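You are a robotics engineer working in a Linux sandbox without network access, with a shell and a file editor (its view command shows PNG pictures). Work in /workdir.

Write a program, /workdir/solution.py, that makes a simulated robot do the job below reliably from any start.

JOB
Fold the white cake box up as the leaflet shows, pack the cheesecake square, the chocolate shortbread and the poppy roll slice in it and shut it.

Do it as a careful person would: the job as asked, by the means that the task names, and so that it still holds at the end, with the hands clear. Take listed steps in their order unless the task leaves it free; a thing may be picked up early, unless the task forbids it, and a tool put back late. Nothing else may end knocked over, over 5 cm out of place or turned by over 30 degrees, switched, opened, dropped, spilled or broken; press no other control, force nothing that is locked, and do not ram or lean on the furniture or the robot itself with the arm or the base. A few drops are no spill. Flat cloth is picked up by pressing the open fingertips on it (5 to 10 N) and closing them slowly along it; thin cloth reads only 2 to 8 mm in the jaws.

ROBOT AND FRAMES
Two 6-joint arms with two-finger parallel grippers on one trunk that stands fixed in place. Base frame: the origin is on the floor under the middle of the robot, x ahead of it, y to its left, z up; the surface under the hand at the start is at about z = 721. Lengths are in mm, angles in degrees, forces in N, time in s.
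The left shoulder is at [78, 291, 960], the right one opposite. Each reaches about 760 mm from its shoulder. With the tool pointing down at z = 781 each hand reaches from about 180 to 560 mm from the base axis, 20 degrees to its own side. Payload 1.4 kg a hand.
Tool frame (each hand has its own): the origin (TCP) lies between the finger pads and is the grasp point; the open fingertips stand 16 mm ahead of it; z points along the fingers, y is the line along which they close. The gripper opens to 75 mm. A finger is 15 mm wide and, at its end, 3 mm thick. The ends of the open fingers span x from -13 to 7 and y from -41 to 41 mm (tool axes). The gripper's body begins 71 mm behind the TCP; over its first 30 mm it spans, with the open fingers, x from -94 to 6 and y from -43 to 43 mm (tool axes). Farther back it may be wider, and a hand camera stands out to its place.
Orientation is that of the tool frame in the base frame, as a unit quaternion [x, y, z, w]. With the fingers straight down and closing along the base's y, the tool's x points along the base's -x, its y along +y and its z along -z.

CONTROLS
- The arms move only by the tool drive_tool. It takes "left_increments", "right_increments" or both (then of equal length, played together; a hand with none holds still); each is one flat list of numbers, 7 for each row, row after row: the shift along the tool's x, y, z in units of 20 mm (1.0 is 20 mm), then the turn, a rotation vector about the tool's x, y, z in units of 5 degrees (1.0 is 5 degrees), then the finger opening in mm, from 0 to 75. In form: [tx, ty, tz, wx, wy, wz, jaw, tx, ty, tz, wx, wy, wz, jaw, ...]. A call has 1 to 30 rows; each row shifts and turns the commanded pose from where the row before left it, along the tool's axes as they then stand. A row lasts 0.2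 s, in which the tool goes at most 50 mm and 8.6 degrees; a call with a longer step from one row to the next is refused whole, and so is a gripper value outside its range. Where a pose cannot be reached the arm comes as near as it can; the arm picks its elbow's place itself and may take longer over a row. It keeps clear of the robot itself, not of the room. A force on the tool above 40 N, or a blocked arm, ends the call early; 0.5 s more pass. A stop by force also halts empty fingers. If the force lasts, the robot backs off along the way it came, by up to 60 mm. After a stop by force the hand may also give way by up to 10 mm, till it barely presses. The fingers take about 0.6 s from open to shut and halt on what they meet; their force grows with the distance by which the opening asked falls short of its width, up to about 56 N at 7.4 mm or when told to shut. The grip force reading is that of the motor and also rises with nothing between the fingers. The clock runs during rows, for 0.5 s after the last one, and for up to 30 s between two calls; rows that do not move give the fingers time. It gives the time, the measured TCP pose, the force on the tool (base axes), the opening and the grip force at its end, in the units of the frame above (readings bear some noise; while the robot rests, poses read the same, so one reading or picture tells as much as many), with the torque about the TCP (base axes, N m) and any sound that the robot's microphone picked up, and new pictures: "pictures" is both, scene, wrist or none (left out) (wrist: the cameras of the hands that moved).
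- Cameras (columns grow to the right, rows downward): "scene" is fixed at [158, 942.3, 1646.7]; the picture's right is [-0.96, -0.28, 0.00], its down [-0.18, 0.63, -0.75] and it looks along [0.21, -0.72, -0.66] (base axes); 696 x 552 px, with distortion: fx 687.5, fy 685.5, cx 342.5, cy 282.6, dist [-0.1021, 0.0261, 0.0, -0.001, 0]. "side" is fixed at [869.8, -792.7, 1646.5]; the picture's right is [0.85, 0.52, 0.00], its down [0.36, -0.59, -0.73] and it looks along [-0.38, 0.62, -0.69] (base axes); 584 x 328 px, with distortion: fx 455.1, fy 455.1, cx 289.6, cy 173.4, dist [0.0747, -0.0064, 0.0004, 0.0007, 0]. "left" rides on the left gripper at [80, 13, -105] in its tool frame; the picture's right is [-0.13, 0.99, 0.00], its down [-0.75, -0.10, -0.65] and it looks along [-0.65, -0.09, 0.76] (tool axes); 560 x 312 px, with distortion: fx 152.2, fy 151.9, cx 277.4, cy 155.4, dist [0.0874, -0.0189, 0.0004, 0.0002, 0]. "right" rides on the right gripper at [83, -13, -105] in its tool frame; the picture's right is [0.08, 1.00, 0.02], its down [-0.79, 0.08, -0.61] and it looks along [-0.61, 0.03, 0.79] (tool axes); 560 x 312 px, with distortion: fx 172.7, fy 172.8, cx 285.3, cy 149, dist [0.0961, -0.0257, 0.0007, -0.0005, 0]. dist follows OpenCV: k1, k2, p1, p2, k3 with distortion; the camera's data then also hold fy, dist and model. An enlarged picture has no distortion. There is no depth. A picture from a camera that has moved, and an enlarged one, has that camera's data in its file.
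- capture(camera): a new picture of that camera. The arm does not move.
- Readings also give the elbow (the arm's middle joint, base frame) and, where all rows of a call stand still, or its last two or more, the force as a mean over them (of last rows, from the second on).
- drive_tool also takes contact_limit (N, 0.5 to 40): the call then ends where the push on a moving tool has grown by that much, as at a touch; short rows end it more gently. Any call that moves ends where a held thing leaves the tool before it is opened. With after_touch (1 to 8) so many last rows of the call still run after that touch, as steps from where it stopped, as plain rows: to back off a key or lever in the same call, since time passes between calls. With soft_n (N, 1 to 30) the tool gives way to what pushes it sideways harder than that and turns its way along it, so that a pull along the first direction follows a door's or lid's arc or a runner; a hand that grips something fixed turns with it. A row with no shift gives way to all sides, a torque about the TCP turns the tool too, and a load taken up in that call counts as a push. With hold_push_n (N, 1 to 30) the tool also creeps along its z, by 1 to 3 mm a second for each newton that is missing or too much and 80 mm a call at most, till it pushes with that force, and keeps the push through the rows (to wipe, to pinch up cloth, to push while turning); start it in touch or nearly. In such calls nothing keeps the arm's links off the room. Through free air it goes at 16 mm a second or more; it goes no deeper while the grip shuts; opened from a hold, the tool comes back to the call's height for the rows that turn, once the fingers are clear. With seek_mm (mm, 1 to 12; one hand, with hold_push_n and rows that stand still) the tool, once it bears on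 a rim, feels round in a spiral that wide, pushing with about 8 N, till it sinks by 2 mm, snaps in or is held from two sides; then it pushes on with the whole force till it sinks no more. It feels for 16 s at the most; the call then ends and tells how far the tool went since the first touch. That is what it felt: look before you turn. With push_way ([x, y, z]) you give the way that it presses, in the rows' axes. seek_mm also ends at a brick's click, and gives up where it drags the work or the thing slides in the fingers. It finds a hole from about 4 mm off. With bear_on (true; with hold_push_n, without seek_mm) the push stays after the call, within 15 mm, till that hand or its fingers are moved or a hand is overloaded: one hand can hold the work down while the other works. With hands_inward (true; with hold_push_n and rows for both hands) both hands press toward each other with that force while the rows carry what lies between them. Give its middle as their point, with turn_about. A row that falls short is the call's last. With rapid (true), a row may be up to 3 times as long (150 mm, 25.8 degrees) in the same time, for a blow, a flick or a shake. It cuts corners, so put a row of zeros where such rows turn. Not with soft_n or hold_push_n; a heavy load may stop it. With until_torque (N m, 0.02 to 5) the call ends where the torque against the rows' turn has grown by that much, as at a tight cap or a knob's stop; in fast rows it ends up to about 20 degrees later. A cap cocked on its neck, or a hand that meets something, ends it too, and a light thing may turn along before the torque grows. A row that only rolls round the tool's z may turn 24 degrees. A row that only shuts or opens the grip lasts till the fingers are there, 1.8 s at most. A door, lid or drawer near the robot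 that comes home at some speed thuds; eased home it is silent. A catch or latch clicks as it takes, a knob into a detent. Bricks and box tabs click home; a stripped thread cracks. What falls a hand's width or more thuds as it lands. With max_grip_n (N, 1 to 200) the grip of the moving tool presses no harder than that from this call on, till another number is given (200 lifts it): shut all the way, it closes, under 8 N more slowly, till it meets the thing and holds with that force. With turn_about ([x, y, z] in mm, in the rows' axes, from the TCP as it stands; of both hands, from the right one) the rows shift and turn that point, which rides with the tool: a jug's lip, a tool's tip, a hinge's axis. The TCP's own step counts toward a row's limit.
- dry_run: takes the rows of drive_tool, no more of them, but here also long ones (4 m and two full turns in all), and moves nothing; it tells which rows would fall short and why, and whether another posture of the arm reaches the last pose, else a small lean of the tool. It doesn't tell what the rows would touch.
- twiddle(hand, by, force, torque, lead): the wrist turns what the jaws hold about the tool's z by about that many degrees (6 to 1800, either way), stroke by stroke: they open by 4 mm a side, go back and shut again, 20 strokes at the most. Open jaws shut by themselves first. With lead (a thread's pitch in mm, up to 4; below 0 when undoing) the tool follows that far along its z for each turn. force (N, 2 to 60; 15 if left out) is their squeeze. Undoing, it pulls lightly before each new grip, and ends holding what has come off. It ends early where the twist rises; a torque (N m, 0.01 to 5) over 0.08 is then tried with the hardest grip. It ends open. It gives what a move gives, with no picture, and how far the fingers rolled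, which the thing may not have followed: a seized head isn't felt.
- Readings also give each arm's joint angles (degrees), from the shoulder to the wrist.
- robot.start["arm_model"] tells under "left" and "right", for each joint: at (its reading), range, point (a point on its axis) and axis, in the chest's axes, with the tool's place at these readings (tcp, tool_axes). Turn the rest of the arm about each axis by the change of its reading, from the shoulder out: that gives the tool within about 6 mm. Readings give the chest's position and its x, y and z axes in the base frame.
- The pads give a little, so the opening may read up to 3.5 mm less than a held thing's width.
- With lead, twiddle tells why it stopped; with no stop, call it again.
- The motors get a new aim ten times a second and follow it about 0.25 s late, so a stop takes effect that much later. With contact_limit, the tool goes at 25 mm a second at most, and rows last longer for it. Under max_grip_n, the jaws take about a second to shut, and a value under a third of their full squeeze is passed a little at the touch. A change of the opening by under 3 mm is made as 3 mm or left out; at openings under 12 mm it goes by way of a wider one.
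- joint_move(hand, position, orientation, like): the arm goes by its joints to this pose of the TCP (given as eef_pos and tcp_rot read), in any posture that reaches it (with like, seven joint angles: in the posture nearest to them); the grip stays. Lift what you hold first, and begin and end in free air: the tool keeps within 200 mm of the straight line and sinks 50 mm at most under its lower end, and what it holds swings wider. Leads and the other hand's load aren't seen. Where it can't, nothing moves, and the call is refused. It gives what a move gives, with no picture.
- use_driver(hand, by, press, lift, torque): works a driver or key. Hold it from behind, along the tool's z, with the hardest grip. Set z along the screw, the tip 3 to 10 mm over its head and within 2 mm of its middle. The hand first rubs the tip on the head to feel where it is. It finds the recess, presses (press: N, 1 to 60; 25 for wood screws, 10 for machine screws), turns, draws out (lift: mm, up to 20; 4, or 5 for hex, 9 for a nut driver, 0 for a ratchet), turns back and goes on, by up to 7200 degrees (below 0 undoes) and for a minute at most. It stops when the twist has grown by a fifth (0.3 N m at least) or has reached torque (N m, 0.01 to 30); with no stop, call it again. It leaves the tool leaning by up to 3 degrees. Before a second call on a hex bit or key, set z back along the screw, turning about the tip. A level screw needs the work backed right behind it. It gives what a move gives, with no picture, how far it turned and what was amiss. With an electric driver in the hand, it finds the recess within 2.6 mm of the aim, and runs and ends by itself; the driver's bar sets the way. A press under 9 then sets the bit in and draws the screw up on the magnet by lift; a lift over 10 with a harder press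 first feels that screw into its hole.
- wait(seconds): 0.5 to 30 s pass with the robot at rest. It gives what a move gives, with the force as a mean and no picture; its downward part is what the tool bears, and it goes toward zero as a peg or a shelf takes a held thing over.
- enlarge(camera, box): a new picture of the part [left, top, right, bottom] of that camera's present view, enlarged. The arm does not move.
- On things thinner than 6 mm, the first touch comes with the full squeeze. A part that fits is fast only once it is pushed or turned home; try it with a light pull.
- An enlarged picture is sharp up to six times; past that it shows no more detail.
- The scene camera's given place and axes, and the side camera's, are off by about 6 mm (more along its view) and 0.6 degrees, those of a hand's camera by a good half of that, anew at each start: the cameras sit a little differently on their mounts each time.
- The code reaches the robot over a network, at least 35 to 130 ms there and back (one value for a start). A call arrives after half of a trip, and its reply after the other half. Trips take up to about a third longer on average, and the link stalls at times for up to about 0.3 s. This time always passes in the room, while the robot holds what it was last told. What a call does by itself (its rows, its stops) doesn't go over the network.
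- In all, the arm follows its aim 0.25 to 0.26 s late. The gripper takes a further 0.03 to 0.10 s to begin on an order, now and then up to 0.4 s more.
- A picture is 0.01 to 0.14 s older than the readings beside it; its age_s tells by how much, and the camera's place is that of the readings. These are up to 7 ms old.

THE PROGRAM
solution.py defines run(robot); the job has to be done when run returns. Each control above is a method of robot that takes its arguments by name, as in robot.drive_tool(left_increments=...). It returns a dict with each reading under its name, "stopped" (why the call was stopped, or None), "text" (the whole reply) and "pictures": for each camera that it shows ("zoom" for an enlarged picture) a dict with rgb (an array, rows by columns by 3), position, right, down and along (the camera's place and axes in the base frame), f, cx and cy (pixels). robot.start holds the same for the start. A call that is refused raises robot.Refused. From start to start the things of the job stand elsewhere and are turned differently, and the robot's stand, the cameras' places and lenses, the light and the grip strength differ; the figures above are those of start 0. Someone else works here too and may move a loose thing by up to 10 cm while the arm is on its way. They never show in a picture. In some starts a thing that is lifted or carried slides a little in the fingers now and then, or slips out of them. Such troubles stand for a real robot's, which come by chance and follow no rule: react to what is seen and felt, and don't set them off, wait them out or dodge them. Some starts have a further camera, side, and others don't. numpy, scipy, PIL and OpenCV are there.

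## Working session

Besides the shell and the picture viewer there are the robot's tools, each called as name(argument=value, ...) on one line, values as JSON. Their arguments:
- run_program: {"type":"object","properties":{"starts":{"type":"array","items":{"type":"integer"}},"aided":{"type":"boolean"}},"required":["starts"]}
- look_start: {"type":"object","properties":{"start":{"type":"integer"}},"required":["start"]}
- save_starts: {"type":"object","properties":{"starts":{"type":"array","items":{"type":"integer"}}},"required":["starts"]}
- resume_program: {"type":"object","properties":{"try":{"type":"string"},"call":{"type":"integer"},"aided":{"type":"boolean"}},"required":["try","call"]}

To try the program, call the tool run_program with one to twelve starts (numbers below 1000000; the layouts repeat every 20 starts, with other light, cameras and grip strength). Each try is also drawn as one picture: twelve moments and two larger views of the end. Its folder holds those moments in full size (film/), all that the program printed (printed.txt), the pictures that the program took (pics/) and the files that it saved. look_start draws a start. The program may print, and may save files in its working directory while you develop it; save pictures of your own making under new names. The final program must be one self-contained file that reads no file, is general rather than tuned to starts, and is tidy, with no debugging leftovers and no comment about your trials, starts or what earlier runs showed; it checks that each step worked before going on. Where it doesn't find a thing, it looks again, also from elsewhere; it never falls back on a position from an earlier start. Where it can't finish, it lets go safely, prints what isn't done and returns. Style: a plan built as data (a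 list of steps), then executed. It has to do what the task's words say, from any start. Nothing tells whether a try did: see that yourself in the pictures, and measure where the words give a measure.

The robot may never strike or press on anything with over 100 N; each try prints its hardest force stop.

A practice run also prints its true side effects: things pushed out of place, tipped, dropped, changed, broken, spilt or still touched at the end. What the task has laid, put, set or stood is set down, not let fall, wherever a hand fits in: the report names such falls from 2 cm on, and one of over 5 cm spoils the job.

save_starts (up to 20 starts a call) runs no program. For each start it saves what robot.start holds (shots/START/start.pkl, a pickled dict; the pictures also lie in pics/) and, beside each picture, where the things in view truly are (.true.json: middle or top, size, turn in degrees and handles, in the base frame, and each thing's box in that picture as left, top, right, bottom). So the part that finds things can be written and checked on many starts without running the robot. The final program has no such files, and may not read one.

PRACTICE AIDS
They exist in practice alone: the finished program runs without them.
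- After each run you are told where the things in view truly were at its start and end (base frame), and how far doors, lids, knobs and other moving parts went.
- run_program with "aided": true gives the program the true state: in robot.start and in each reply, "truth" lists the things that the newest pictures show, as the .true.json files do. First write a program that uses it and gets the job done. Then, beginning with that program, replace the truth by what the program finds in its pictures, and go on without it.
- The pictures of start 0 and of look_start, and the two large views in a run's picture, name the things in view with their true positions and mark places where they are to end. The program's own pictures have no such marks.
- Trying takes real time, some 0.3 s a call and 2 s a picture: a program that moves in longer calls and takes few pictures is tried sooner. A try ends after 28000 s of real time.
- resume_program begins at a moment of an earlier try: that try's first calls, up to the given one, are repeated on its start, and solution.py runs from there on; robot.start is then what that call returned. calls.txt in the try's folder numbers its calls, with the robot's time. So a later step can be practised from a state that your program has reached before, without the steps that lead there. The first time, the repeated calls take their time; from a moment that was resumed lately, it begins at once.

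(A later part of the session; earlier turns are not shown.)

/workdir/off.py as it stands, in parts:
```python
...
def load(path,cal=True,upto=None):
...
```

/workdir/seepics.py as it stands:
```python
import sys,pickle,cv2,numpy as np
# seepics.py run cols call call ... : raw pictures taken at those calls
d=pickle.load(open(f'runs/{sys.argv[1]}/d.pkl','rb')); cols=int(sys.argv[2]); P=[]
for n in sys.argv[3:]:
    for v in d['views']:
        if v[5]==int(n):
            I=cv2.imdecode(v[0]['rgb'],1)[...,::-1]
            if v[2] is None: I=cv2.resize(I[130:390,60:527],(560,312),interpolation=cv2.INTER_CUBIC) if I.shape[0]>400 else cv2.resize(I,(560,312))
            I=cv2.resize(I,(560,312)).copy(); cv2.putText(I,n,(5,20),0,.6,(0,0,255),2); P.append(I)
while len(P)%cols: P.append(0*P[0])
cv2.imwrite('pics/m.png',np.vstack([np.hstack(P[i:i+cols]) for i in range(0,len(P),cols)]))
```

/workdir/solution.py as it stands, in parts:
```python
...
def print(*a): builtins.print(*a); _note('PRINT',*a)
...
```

View /workdir/pics/m.png

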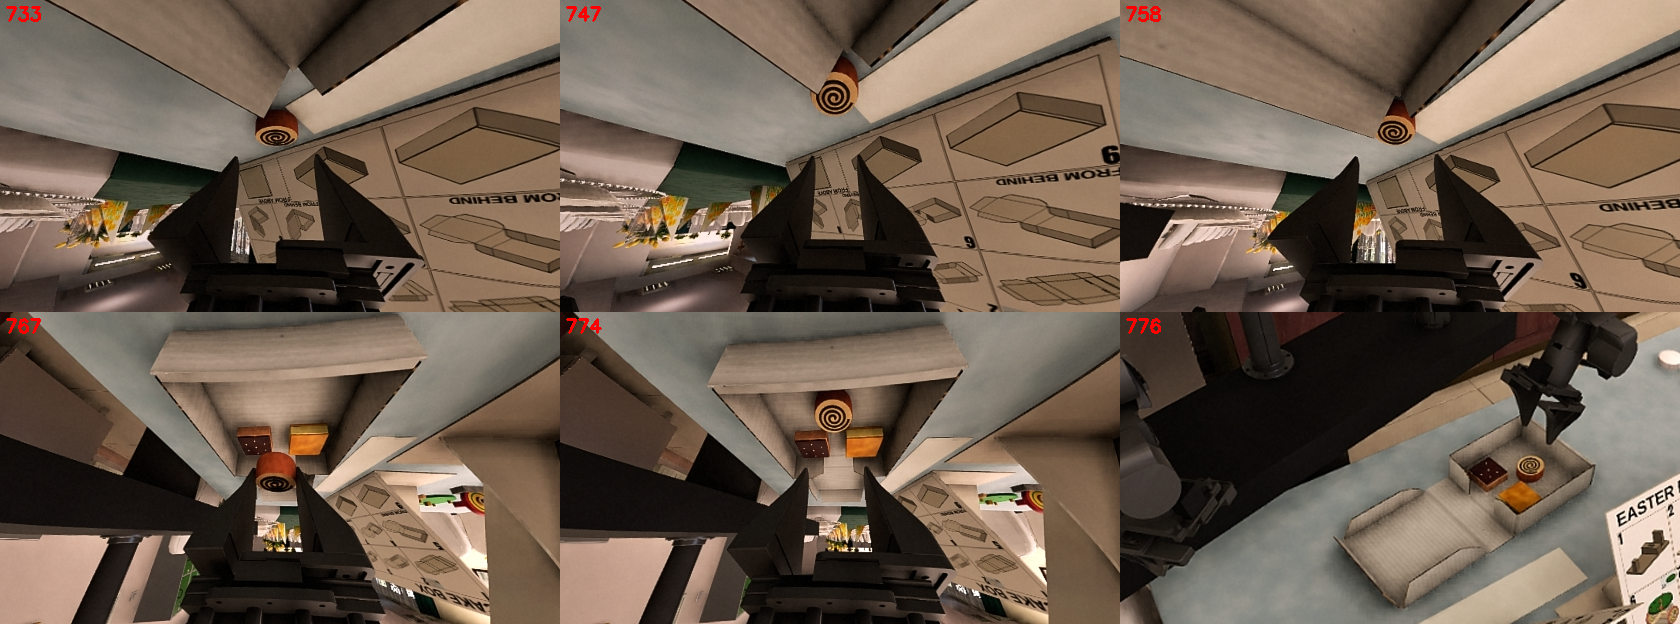

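```bash
cd /workdir && python3 - <<'E'
import pickle,glob
for r in ('072_start190','072_start188','071_start189','071_start191'):
    d=pickle.load(open(f'runs/{r}/d.pkl','rb')); print([(t['name'][:4],t['size'],t['yaw']) for t in d['start'].get('truth',[]) if t['name'][:4] in('chee','choc','popp')])
E
printf 'def run(robot):\n    robot.wait(seconds=1)\n    raise SystemExit\n' > solution.py
```

```text
[('chee', [53.0, 53.0, 22.0], -171.0), ('choc', [50.0, 50.0, 21.0], -109.0), ('popp', [52.0, 52.0, 21.0], 0.0)]
[('chee', [49.0, 49.0, 23.0], -83.0), ('choc', [52.0, 52.0, 21.0], 84.0), ('popp', [55.0, 55.0, 20.0], -151.0)]
[('chee', [50.0, 50.0, 22.0], -121.0), ('choc', [54.0, 54.0, 21.0], -83.0), ('popp', [55.0, 55.0, 22.0], -22.0)]
[('chee', [56.0, 56.0, 24.0], -83.0), ('choc', [49.0, 49.0, 21.0], 104.0), ('popp', [51.0, 51.0, 22.0], -107.0)]
```

resume_program(try="072_start190", call=749, aided=true)

```text
start 190: the program ran to its end; ended at 1146 s after 1 calls; force stops 1, the hardest at 40 N; side effects: cb poppy broken; cb poppy was dropped, not set down; picture: runs/073_start190/film.png
truly, at the start (base frame, mm): white cake box middle [365.0, 168.0, 718.0], turned 164.0 degrees; cheesecake square middle [557.0, 148.0, 729.0], turned -171.0 degrees; white cake box inside top [364.0, 167.0, 719.0], turned 164.0 degrees; chocolate shortbread middle [514.0, -57.0, 730.0], turned -109.0 degrees; poppy roll slice middle [434.0, -184.0, 729.0], turned 0.0 degrees; white cake box right side middle [257.0, 199.0, 718.0], turned to 0.0 degrees (shut 90.0, open 0.0); white cake box back wall middle [332.0, 57.0, 718.0], turned to -0.0 degrees (shut 90.0, open 0.0); white cake box front wall middle [397.0, 279.0, 718.0], turned to -0.0 degrees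 (shut 90.0, open 0.0); white cake box left side middle [472.0, 136.0, 718.0], turned to 0.0 degrees (shut 90.0, open 0.0); white cake box right back ear middle [225.0, 89.0, 718.0], turned to 0.0 degrees (shut 90.0, open 0.0); folded daffodil napkin middle [464.0, -571.0, 832.0], turned 45.0 degrees; white cake box wall top middle [405.0, 306.0, 718.0], turned to -0.0 degrees (shut 90.0, open 0.0); white cake box right front ear middle [290.0, 311.0, 718.0], turned to -0.0 degrees (shut 90.0, open 0.0); fork middle [77.0, -498.0, 764.0], turned -15.0 degrees; white cake box left back ear middle [440.0, 26.0, 718.0], turned to 0.0 degrees (shut 90.0, open 0.0); white cake box left front ear middle [505.0, 248.0, 718.0], turned to -0.0 degrees (shut 90.0, open 0.0)
truly, at the end (base frame, mm): white cake box middle [374.0, 187.0, 718.0], turned 173.0 degrees; cheesecake square middle [410.0, 146.0, 730.0], turned 173.0 degrees; white cake box inside top [374.0, 186.0, 719.0], turned 173.0 degrees; chocolate shortbread middle [331.0, 154.0, 730.0], turned -96.0 degrees; poppy roll slice middle [424.0, -161.0, 729.0], turned -17.0 degrees; white cake box lid flap middle [334.0, -132.0, 739.0], turned to 67.3 degrees (shut 90.0, open 0.0); white cake box left lid wing middle [424.0, -52.0, 739.0], turned to 98.2 degrees (shut 90.0, open 0.0); leaflet middle [607.0, -245.0, 850.0], turned -106.0 degrees; white cake box lid middle [346.0, -38.0, 718.0], turned to -0.3 degrees (shut 90.0, open 0.0); white cake box right lid wing middle [266.0, -32.0, 739.0], turned to 98.1 degrees (shut 90.0, open 0.0); white cake box back wall middle [360.0, 73.0, 718.0], turned to 0.2 degrees (shut 90.0, open 0.0); fork middle [77.0, -498.0, 764.0], turned -15.0 degrees; white cake box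 left back ear middle [421.0, 95.0, 744.0], turned to 93.0 degrees (shut 90.0, open 0.0); white cake box right back ear middle [306.0, 108.0, 744.0], turned to 88.8 degrees (shut 90.0, open 0.0); folded daffodil napkin middle [464.0, -571.0, 832.0], turned 45.0 degrees; cart axle middle [736.0, -292.0, 754.0], turned 76.0 degrees
truly, parts that move: white cake box right side turns from 90 (shut) to 0 (open) degrees: 0 at the start, -0.2 to 153.3 on the way, 90.3 at the end; white cake box back wall turns from 90 (shut) to 0 (open) degrees: -0 at the start, -2.6 to 31.9 on the way, 0.2 at the end; white cake box front wall turns from 90 (shut) to 0 (open) degrees: -0 at the start, -0 to 90.3 on the way, 89.5 at the end; white cake box left side turns from 90 (shut) to 0 (open) degrees: 0 at the start, 0 to 152.1 on the way, 90.3 at the end; white cake box right back ear turns from 90 (shut) to 0 (open) degrees: 0 at the start, -29.1 to 159.4 on the way, 88.8 at the end; white cake box wall top turns from 90 (shut) to 0 (open) degrees: -0 at the start, -0 to 101.6 on the way, 87.9 at the end; white cake box right front ear turns from 90 (shut) to 0 (open) degrees: -0 at the start, -28.4 to 159.4 on the way, 89.6 at the end; white cake box left back ear turns from 90 (shut) to 0 (open) degrees: 0 at the start, -27.3 to 160.4 on the way, 93 at the end
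```

```bash
cd /workdir; awk '/raise the back/,/prise the far wing/' runs/072_start190/log.txt | cut -c1-130 | grep -v "^merit" | head -30; n=$(awk '/raise the back/,/prise the far wing/' runs/072_start190/log.txt | grep -o 'look#[0-9]*.*bw=[6-9][0-9]' | grep -o '[0-9]*' | head -1); python3 seepics.py 072_start190 3 $((n-2)) $((n-1)) $n
```

```text
#344 raise the back wall and the lid cpu30
    #345 l[-181 151 190] e[1 -1 1] w36.0  
    #346 r[-88 49 78] e[-2 1 5] w44.4  
    #350 r[-88 48 23] e[-2 0 5] w44.4  
    #351 r[-88 48 23] e[-2 -0 5] w1.2 g52 box[370,142,718]y-18t0  
    #352 r[-152 32 24] e[7 5 6] w1.2 g52 box[323,166,720]y-3t1 wN=1  
    #353 r[-78 51 24] e[8 3 6] w1.2 g51 box[323,166,720]y-2t1  
    #354 r[-84 47 19] e[2 -1 1] w44.2 box[323,167,718]y-2t0  
    #355 r[-85 47 69] e[1 -1 -4] w44.2  
move 3.0 [326. 164.  -2.]
  look#358 box[323,167,718]y-2t0 wN=1 |
chosen [('right', (180, 0)), ('left', ('front wall', -15, 0, 1))]
    #359 r[-47 -507 191] e[1 3 2] w44.2  
    #360 l[-2 91 73] e[-2 1 -0] w43.9  
    #361 r[1 -396 88] e[1 -1 3] w0.0 g36  
    #365 l[-1 90 17] e[-1 -0 -1] w43.9  
    #366 l[-2 89 16] e[-2 -0 -2] w5.8 g51 box[323,169,718]y-2t0 wt=89 iw=92  
    #367 r[-0 -376 15] e[-0 -1 4] w0.0 g36  
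    #368 l[-2 92 16] e[-2 -2 -2] w5.8 g52 box[322,171,736]y-3t11 bw=16 lid=-2  
    #369 r[0 -322 73] e[0 -2 -4] w0.0 g36 box[323,171,736]y-2t11 bw=22 lid=3  
    #370 l[-2 90 16] e[-2 1 -2] w5.8 g52 box[323,170,719]y-2t0 bw=13 lid=11 fl=2  
    #371 r[-0 -54 242] e[-0 -1 2] w0.0 g36 bw=90 fl=3  
  look#375 box[323,170,719]y-2t0 wt=89 iw=92 bw=91 lid=10 fl=2 |[-0.5 -2.3 -0.5]
    #376 r[1 -357 180] e[-0 -117 178] w0.0 g36 box[323,170,718]y-2t0 bw=32 lid=10 fl=1  
    #377 r[-1 -241 4] e[-2 -1 2] w0.0 g36 bw=4 lid=-3  
    #378 l[-1 89 55] e[-1 -1 -5] w5.8 g52 box[322,169,754]y-3t2 wt=88 iw=93 bw=0 lid=14 fl=5  
    #380 l[-3 90 17] e[-3 -0 -1] w5.8 g52 box[322,170,719]y-3t0 wt=89 iw=92 lid=0 fl=1  
    #381 r[1 -239 4] e[-1 1 2] w0.0 g36  
    #382 r[1 -240 75] e[-1 -0 -2] w0.0 g36  
    #383 l[-3 90 17] e[-3 -0 -1] w5.8 g52  
```

View /workdir/pics/m.png

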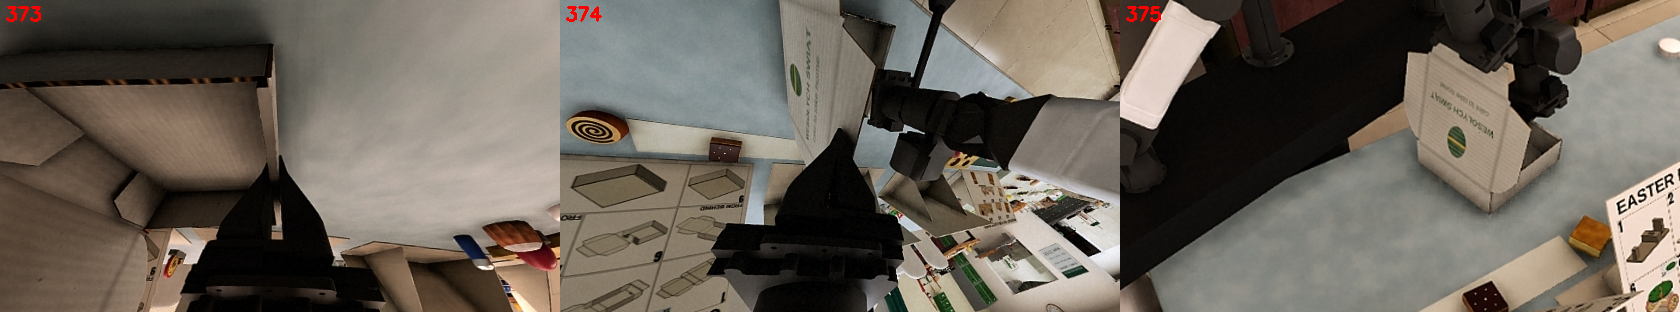

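```bash
cd /workdir && cat src/65_pack.py
```

```text
# ---------------------------------------------------------------- packing

SOFT_GRIP = 4.                                      # newtons that leave no dent
SQUASH = 9.                                         # and the most that the jaws may close on a pastry
BITE = vec(-2, 0, 8)                                # the tool's point in the middle of a pastry
LENS = vec(82, 0, -105)                             # about where a hand's camera sits
CARRY = 88.                                         # the lift that clears the walls
BENCH = vec(330, -130, 0), vec(330, 260, 2000)      # the line along which the box is worked on
ASIDE = 200.                                        # how far from it a pastry is out of the way
SPOTS = (35, -35), (-35, -35), (0, 31), (35, 33), (-35, 33), (0, -35), (35, 0), (-35, 0)


def spacing(spots, taken):
    """How far some spots of the base lie from each other and from those that are taken, up to enough."""
    return min([58, *(np.abs(np.subtract(a, b)).max() for i, a in enumerate(spots) for b in (*spots[:i], *taken))])


def off_bench(points):
    return np.linalg.norm(points - np.clip(points, *BENCH), axis=-1)


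def astride_pastry(foot, azimuth, pitch):
    """The tool round a pastry, with the fingertips just clear of what it lies on."""
    T = placed(foot, downward(azimuth, -pitch), BITE)
    return raised(T, foot[2] + 3 - apply(T, [[6, 0, 16], [-6, 0, 16]])[:, 2].min())


class Packer(Handler):
    """Sets the pastries into the box."""

    def __init__(self, rig, eyes):
        super().__init__(rig, eyes)
        self.fallen = set()                         # pastries that were picked up and not set down

    def spot_of(self, name):
        return apply(inv(self.box.T), self.eyes.pastries[name].foot)[:2]

    def vacancies(self, inside):
        """The best spots for the other pastries while some lie in the box, and their spacing."""
        taken = [self.spot_of(name) for name in inside]
        return max(((spacing(spots, taken), spots) for spots in combinations(SPOTS, len(PASTRIES) - len(inside))), key=by_merit)

    def inside(self):
        return [name for name in self.eyes.pastries if np.abs(self.spot_of(name)).max() < 60]

    def packed(self, name):
        """Whether a pastry was set in the box and, with those that go in before it, leaves room for the rest."""
        earlier = list(PASTRIES)[:list(PASTRIES).index(name) + 1]
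        return (name in set(self.inside()) - self.fallen and not upended(self.eyes.pastries[name])
                and self.vacancies(set(earlier) & set(self.inside()))[0] > 52)

    def picks(self, name):
        """The ways to pick a pastry up, ranked."""
        eyes, pastry = self.eyes, self.eyes.pastries[name]
        lift, jaw = (CARRY, min(75, pastry.width + 15)) if eyes.aboard(name) else (45, 75)
        foot, pitches, step = pastry.foot, (*range(0, 40, 4), *range(40, 56, 2)), 360 // pastry.corners
        if upended(pastry):
            foot, pitches, step = prism(pastry).mean(0) - 9 * Z, (*range(-40, 0, 4), *pitches), 180
        eyes.furnish(but=name)
        picks = self.ranked([Option(hand, [raised(T, lift), T], jaw, (pitch, azimuth))
                             for pitch in pitches for azimuth in range(90, 450, step)
                             for T in [astride_pastry(foot, pastry.yaw + azimuth, pitch)] for hand in HANDS], np.eye(4), 0)
        eyes.furnish()
        return [(min(merit, self.elbow_room(apply(pick.poses[1], [[0, -jaw / 2, 8], [0, jaw / 2, 8]]), name) - 8), pick, balls)
                for merit, pick, balls in picks]

    def elbow_room(self, fingers, name):
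        """How far the fingers that take a pastry stay from the others in the box."""
        others = [self.eyes.pastries[other] for other in self.inside() if other != name]
        return min((np.abs((fingers - other.foot) @ rot(Z, other.yaw)).max(1).min() - other.width / 2 for other in others),
                   default=np.inf)

    def beside(self, picks, T):
        """Merit and option of each pick while the box stands at T, where it may be in the way or block the view."""
        box = self.box.moved(T)
        walls = cKDTree(self.standing(box))
        for merit, pick, (p, r) in picks:
            hidden, = box.hides(apply(pick.poses[0], LENS), apply(pick.poses[1], [BITE]) - 8 * Z)
            room = (walls.query(p, distance_upper_bound=80)[0] - r).min()
            yield min(merit + 8, room + 3, 5 if hidden else 15) - pick.detail[0] / 50, pick

    def top_side(self, pastry):
        """The way that a pastry's top faces; one that has tipped off a rim has its underside toward it."""
        axis, card = attitude(pastry)[:, 2], self.standing(self.box)
        away = pastry.foot - card[cKDTree(card).query(pastry.foot)[1]]
        return -axis if upended(pastry) and axis[:2] @ away[:2] < 0 else axis

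    def pair(self, top, picks, puts, origin, T, least):
        """The best merit with the box at T, and a way to pick up and one to put down that leave a pastry's top up."""
        def rated(merit, A, B):
            upright = top @ A[:3, :3] @ B[2, :3]
            slant = np.degrees(np.arccos(min(1, abs(upright))))
            merit -= max(slant / 12, slant / 2 - 18) + max(0, -3 * A[:3, 1] @ B[:3, 1])
            return merit if upright > 0 else min(merit, SCANT + merit / 20)

        puts = self.ranked(puts, T @ inv(origin), SCANT)
        return max([(least, None)] + [
            (rated(min(merit, worth + 8), pick.poses[0], put.poses[0]), [pick, put])
            for merit, pick in self.beside(picks, T) if merit > least
            for worth, put, _ in puts if put.hand == pick.hand], key=by_merit)

    def pack(self, name):
        """Set a pastry down on a free spot of the base, with the box moved to suit."""
        eyes, pastry = self.eyes, self.eyes.locate(name)
        origin, others = self.box.T, set(self.inside()) - {name}
        spot = self.vacancies(others)[1][0]
        closing = max((90, 0), key=lambda angle: min(
            min(110 - np.abs(finger).max(), spacing([finger], [self.spot_of(other) for other in others]))
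            for finger in spot + 36 * np.outer((1, -1), (cosd(angle), sind(angle)))))
        puts = self.clear((Option(hand, [raised(T, CARRY), raised(T, 25), T], pastry.width + 11, (pitch, azimuth))
                           for pitch in range(-32 * upended(pastry), 41, 4)
                           for azimuth in heading(origin[:3, 0]) + closing + vec(90, -90)
                           for T in [astride_pastry(self.box.at("base", *spot, CARD / 2), azimuth, pitch)]
                           for hand in HANDS), 2)
        try:
            pick, put = self.arrange(partial(self.pair, self.top_side(pastry), self.picks(name), list(puts), origin),
                                     0 if eyes.aboard(name) else 3)
        except Crowded:
            self.fallen.discard(name)
            raise
        note("pack", pick.hand, pick.detail, put.detail[0], spot, closing)
        self.approach([pick], self.box.T)
        self.transfer(name, pick, self.box.T @ inv(origin) @ put.poses[-1], self.box.at("base", *spot, CARD / 2),
                      lambda: self.box.T)

    def on_card(self):
        """The pastries that lie on a panel other than the base, if only in part."""
        return [name for name, pastry in self.eyes.pastries.items()
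                if self.rig.clutter.query(pastry.foot)[0] < pastry.width / 2 - 4 and name not in self.inside()]

    def put_aside(self):
        """Take the pastry that is most in the way of the folding to a free spot farther off."""
        eyes, room = self.eyes, self.rig.room
        loose = self.on_card() or [name for name, pastry in eyes.pastries.items()
                                   if not eyes.aboard(name) and off_bench(pastry.foot) < ASIDE]
        if not loose:
            return
        name = min(loose, key=lambda name: off_bench(eyes.pastries[name].foot))
        foot, spots = eyes.locate(name).foot, GROUND[::5, ::5].reshape(-1, 3) + (room.table + 1) * Z
        spots = spots[(off_bench(spots) > ASIDE + 15) & (room.depth[cells(spots)] > 60) & (spots[:, 0] > 240)
                      & (room.from_things(spots) > 55) & (self.rig.clutter.query(spots)[0] > 60)]
        options = []
        for spot, (merit, pick) in product(sorted(spots, key=lambda spot: np.linalg.norm(spot - foot))[:80],
                                           sorted(self.beside(self.picks(name), self.box.T), key=by_merit)[:-13:-1]):
            shoulder = self.rig.arms[pick.hand].foot
            down = pose(spot, rot(Z, heading(spot - shoulder) - heading(foot - shoulder))) @ pose(-foot) @ pick.poses[1]
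            way = [raised(blend(pick.poses[1], down, s), CARRY) for s in np.linspace(0, 1, 5)]
            options += [pick._replace(poses=[*pick.poses, *way, down], detail=tuple(spot))] * int(merit > SCANT)
        for _, option, _ in self.ranked(options, np.eye(4), 0)[:1]:
            note("aside", name, option.hand, np.array(option.detail))
            self.approach([option], self.box.T)
            self.transfer(name, option, option.poses[-1], vec(*option.detail), lambda: np.eye(4))

    def transfer(self, name, pick, down, foot, place):
        """Take a pastry gently from where the hand now sees it, and let go of it at a pose.

        That pose moves with what the pastry is set on, whose own pose place() gives."""
        rig, eyes, hand, arm = self.rig, self.eyes, pick.hand, self.rig.arms[pick.hand]
        planned, seen = pick.poses[1], eyes.inspect(hand, name)
        centre = apply(planned, BITE)
        askew = wrap(seen.yaw - heading(planned[:3, 1]), 90) if sided(seen) else 0
        if np.linalg.norm((seen.foot - centre)[:2]) > 14 or abs(askew) > 14:
            raise Failure(f"the {name} has moved")
        T = pose((seen.foot - centre) * [1, 1, 0]) @ about(centre, rot(Z, askew)) @ planned
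        lifted = max((raised(blend(T, down, s), CARRY) for s in np.arange(0, .4, .06)), key=lambda U: min(arm.spare([U]), 5))
        way_up, before = [raised(T, 15), raised(T, 42), lifted], place()

        def holding():
            return abs(arm.width - seen.width) < 15

        def bring(*poses, **pace):
            if not holding():
                raise Failure(f"the {name} is not in the fingers")
            rig.play({hand: rig.line(hand, *poses, **pace)}, slips=0)

        for goal in (raised(T, 28), T):
            rig.move(hand, goal, step=10)
            rig.settle(hand)
        rig.play({hand: [Way(T, 0)] * 8}, slips=0, max_grip_n=SOFT_GRIP)
        arm.jaw = max(0, np.clip(seen.width - SQUASH, arm.width - SQUASH + 2, arm.width - 2))
        self.fallen.add(name)
        try:
            bring(*way_up, raised(down, CARRY), step=18, swing=4)
            eyes.watch_box()
            if (apart(before, place()) > vec(20, 6)).any():
                raise Failure("the box has moved")
            down, foot = place() @ inv(before) @ down, apply(place() @ inv(before), foot)
            bring(raised(down, CARRY), step=8)
            rig.settle(hand, 2.5)
            bring(raised(down, 12), down, step=8)
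        except Failure:
            if holding():
                bring(raised(arm.goal, lifted[2, 3] - arm.goal[2, 3]), *way_up[::-1], T, step=14, swing=4)
            raise
        self.fallen.discard(name)
        eyes.pastries[name] = seen._replace(foot=foot, yaw=heading(down[:3, 1]), tilt=0.)
        eyes.furnish()
        rig.jaws(hand, seen.width + 11, max_grip_n=200)
        rig.move(hand, raised(down, 25), raised(down, CARRY))
        if not eyes.sees(name):
            del eyes.pastries[name]
            raise Failure(f"the {name} is not where it was set down")
```

```bash
cd /workdir && cat mk mkfinal ed.py; ls exp; wc -l src/*
```

```text
#!/usr/bin/env python3
"""mk 'CFG dict' [run call]"""
import sys,glob,pickle,base64
s=''.join(open(f).read() for f in sorted(glob.glob('/workdir/src/*.py'))+['/workdir/exp/dbg.py','/workdir/exp/h1.py'])
ck=None
if len(sys.argv)>2: ck=base64.b64encode(pickle.load(open(glob.glob(f'/workdir/runs/{sys.argv[2]}*/d.pkl')[0],'rb'))['cks'][int(sys.argv[3])]).decode()
import os
if os.environ.get("X"): s+=open(f"/workdir/exp/{os.environ[chr(88)]}.py").read()
s+=f"CFG=dict({sys.argv[1] if len(sys.argv)>1 else ''})\nCK={ck!r}\n"; compile(s,'solution.py','exec'); open('/workdir/solution.py','w').write(s)
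#!/usr/bin/env python3
"""Builds the final solution.py: src without the note()/trace() lines."""
import glob,re
s=''.join(open(f).read() for f in sorted(glob.glob('/workdir/src/*.py')))
s=re.sub(r'(?m)^ +(note|trace)\(.*\)\n','',s)
s=re.sub(r'\n{4,}','\n\n\n',s)
assert not re.search(r'(?<![.\w])(note|trace|xyw)\(',s)
compile(s,'solution.py','exec'); open('/workdir/solution.py','w').write(s); print(len(s.splitlines()),'lines')
def sub(f,a,b,n=1):
    f=P(f); s=open(f).read(); assert a in s,(f,a); assert n==0 or s.count(a)==1,(f,a,s.count(a)); open(f,'w').write(s.replace(a,b))
def cut(f,a,b,new=''):
    f=P(f); s=open(f).read(); i=s.index(a); j=s.index(b,i) if b else len(s); open(f,'w').write(s[:i]+new+s[j:])
def P(f):
    import glob
    return glob.glob(f'/workdir/src/{f}_*.py')[0] if isinstance(f,int) else f
dbg.py
dent.py
e1.py
e10.py
e2.py
e3.py
e4.py
e5.py
e6.py
e7.py
e8.py
e9.py
f1.py
f2.py
f3.py
f4.py
f5.py
f6.py
f7.py
f8.py
f9.py
g1.py
grip.py
h1.py
lib0.py
nop.py
p1.py
phys.py
refall.py
vis0.py
x1.py
   126 src/10_geom.py
   186 src/20_arm.py
   147 src/30_box.py
    50 src/35_room.py
   216 src/40_rig.py
   130 src/50_view.py
   151 src/52_eyes.py
   153 src/54_room.py
   191 src/56_look.py
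   245 src/58_hands.py
   366 src/60_fold.py
   204 src/65_pack.py
    92 src/70_plan.py
  2257 total
```

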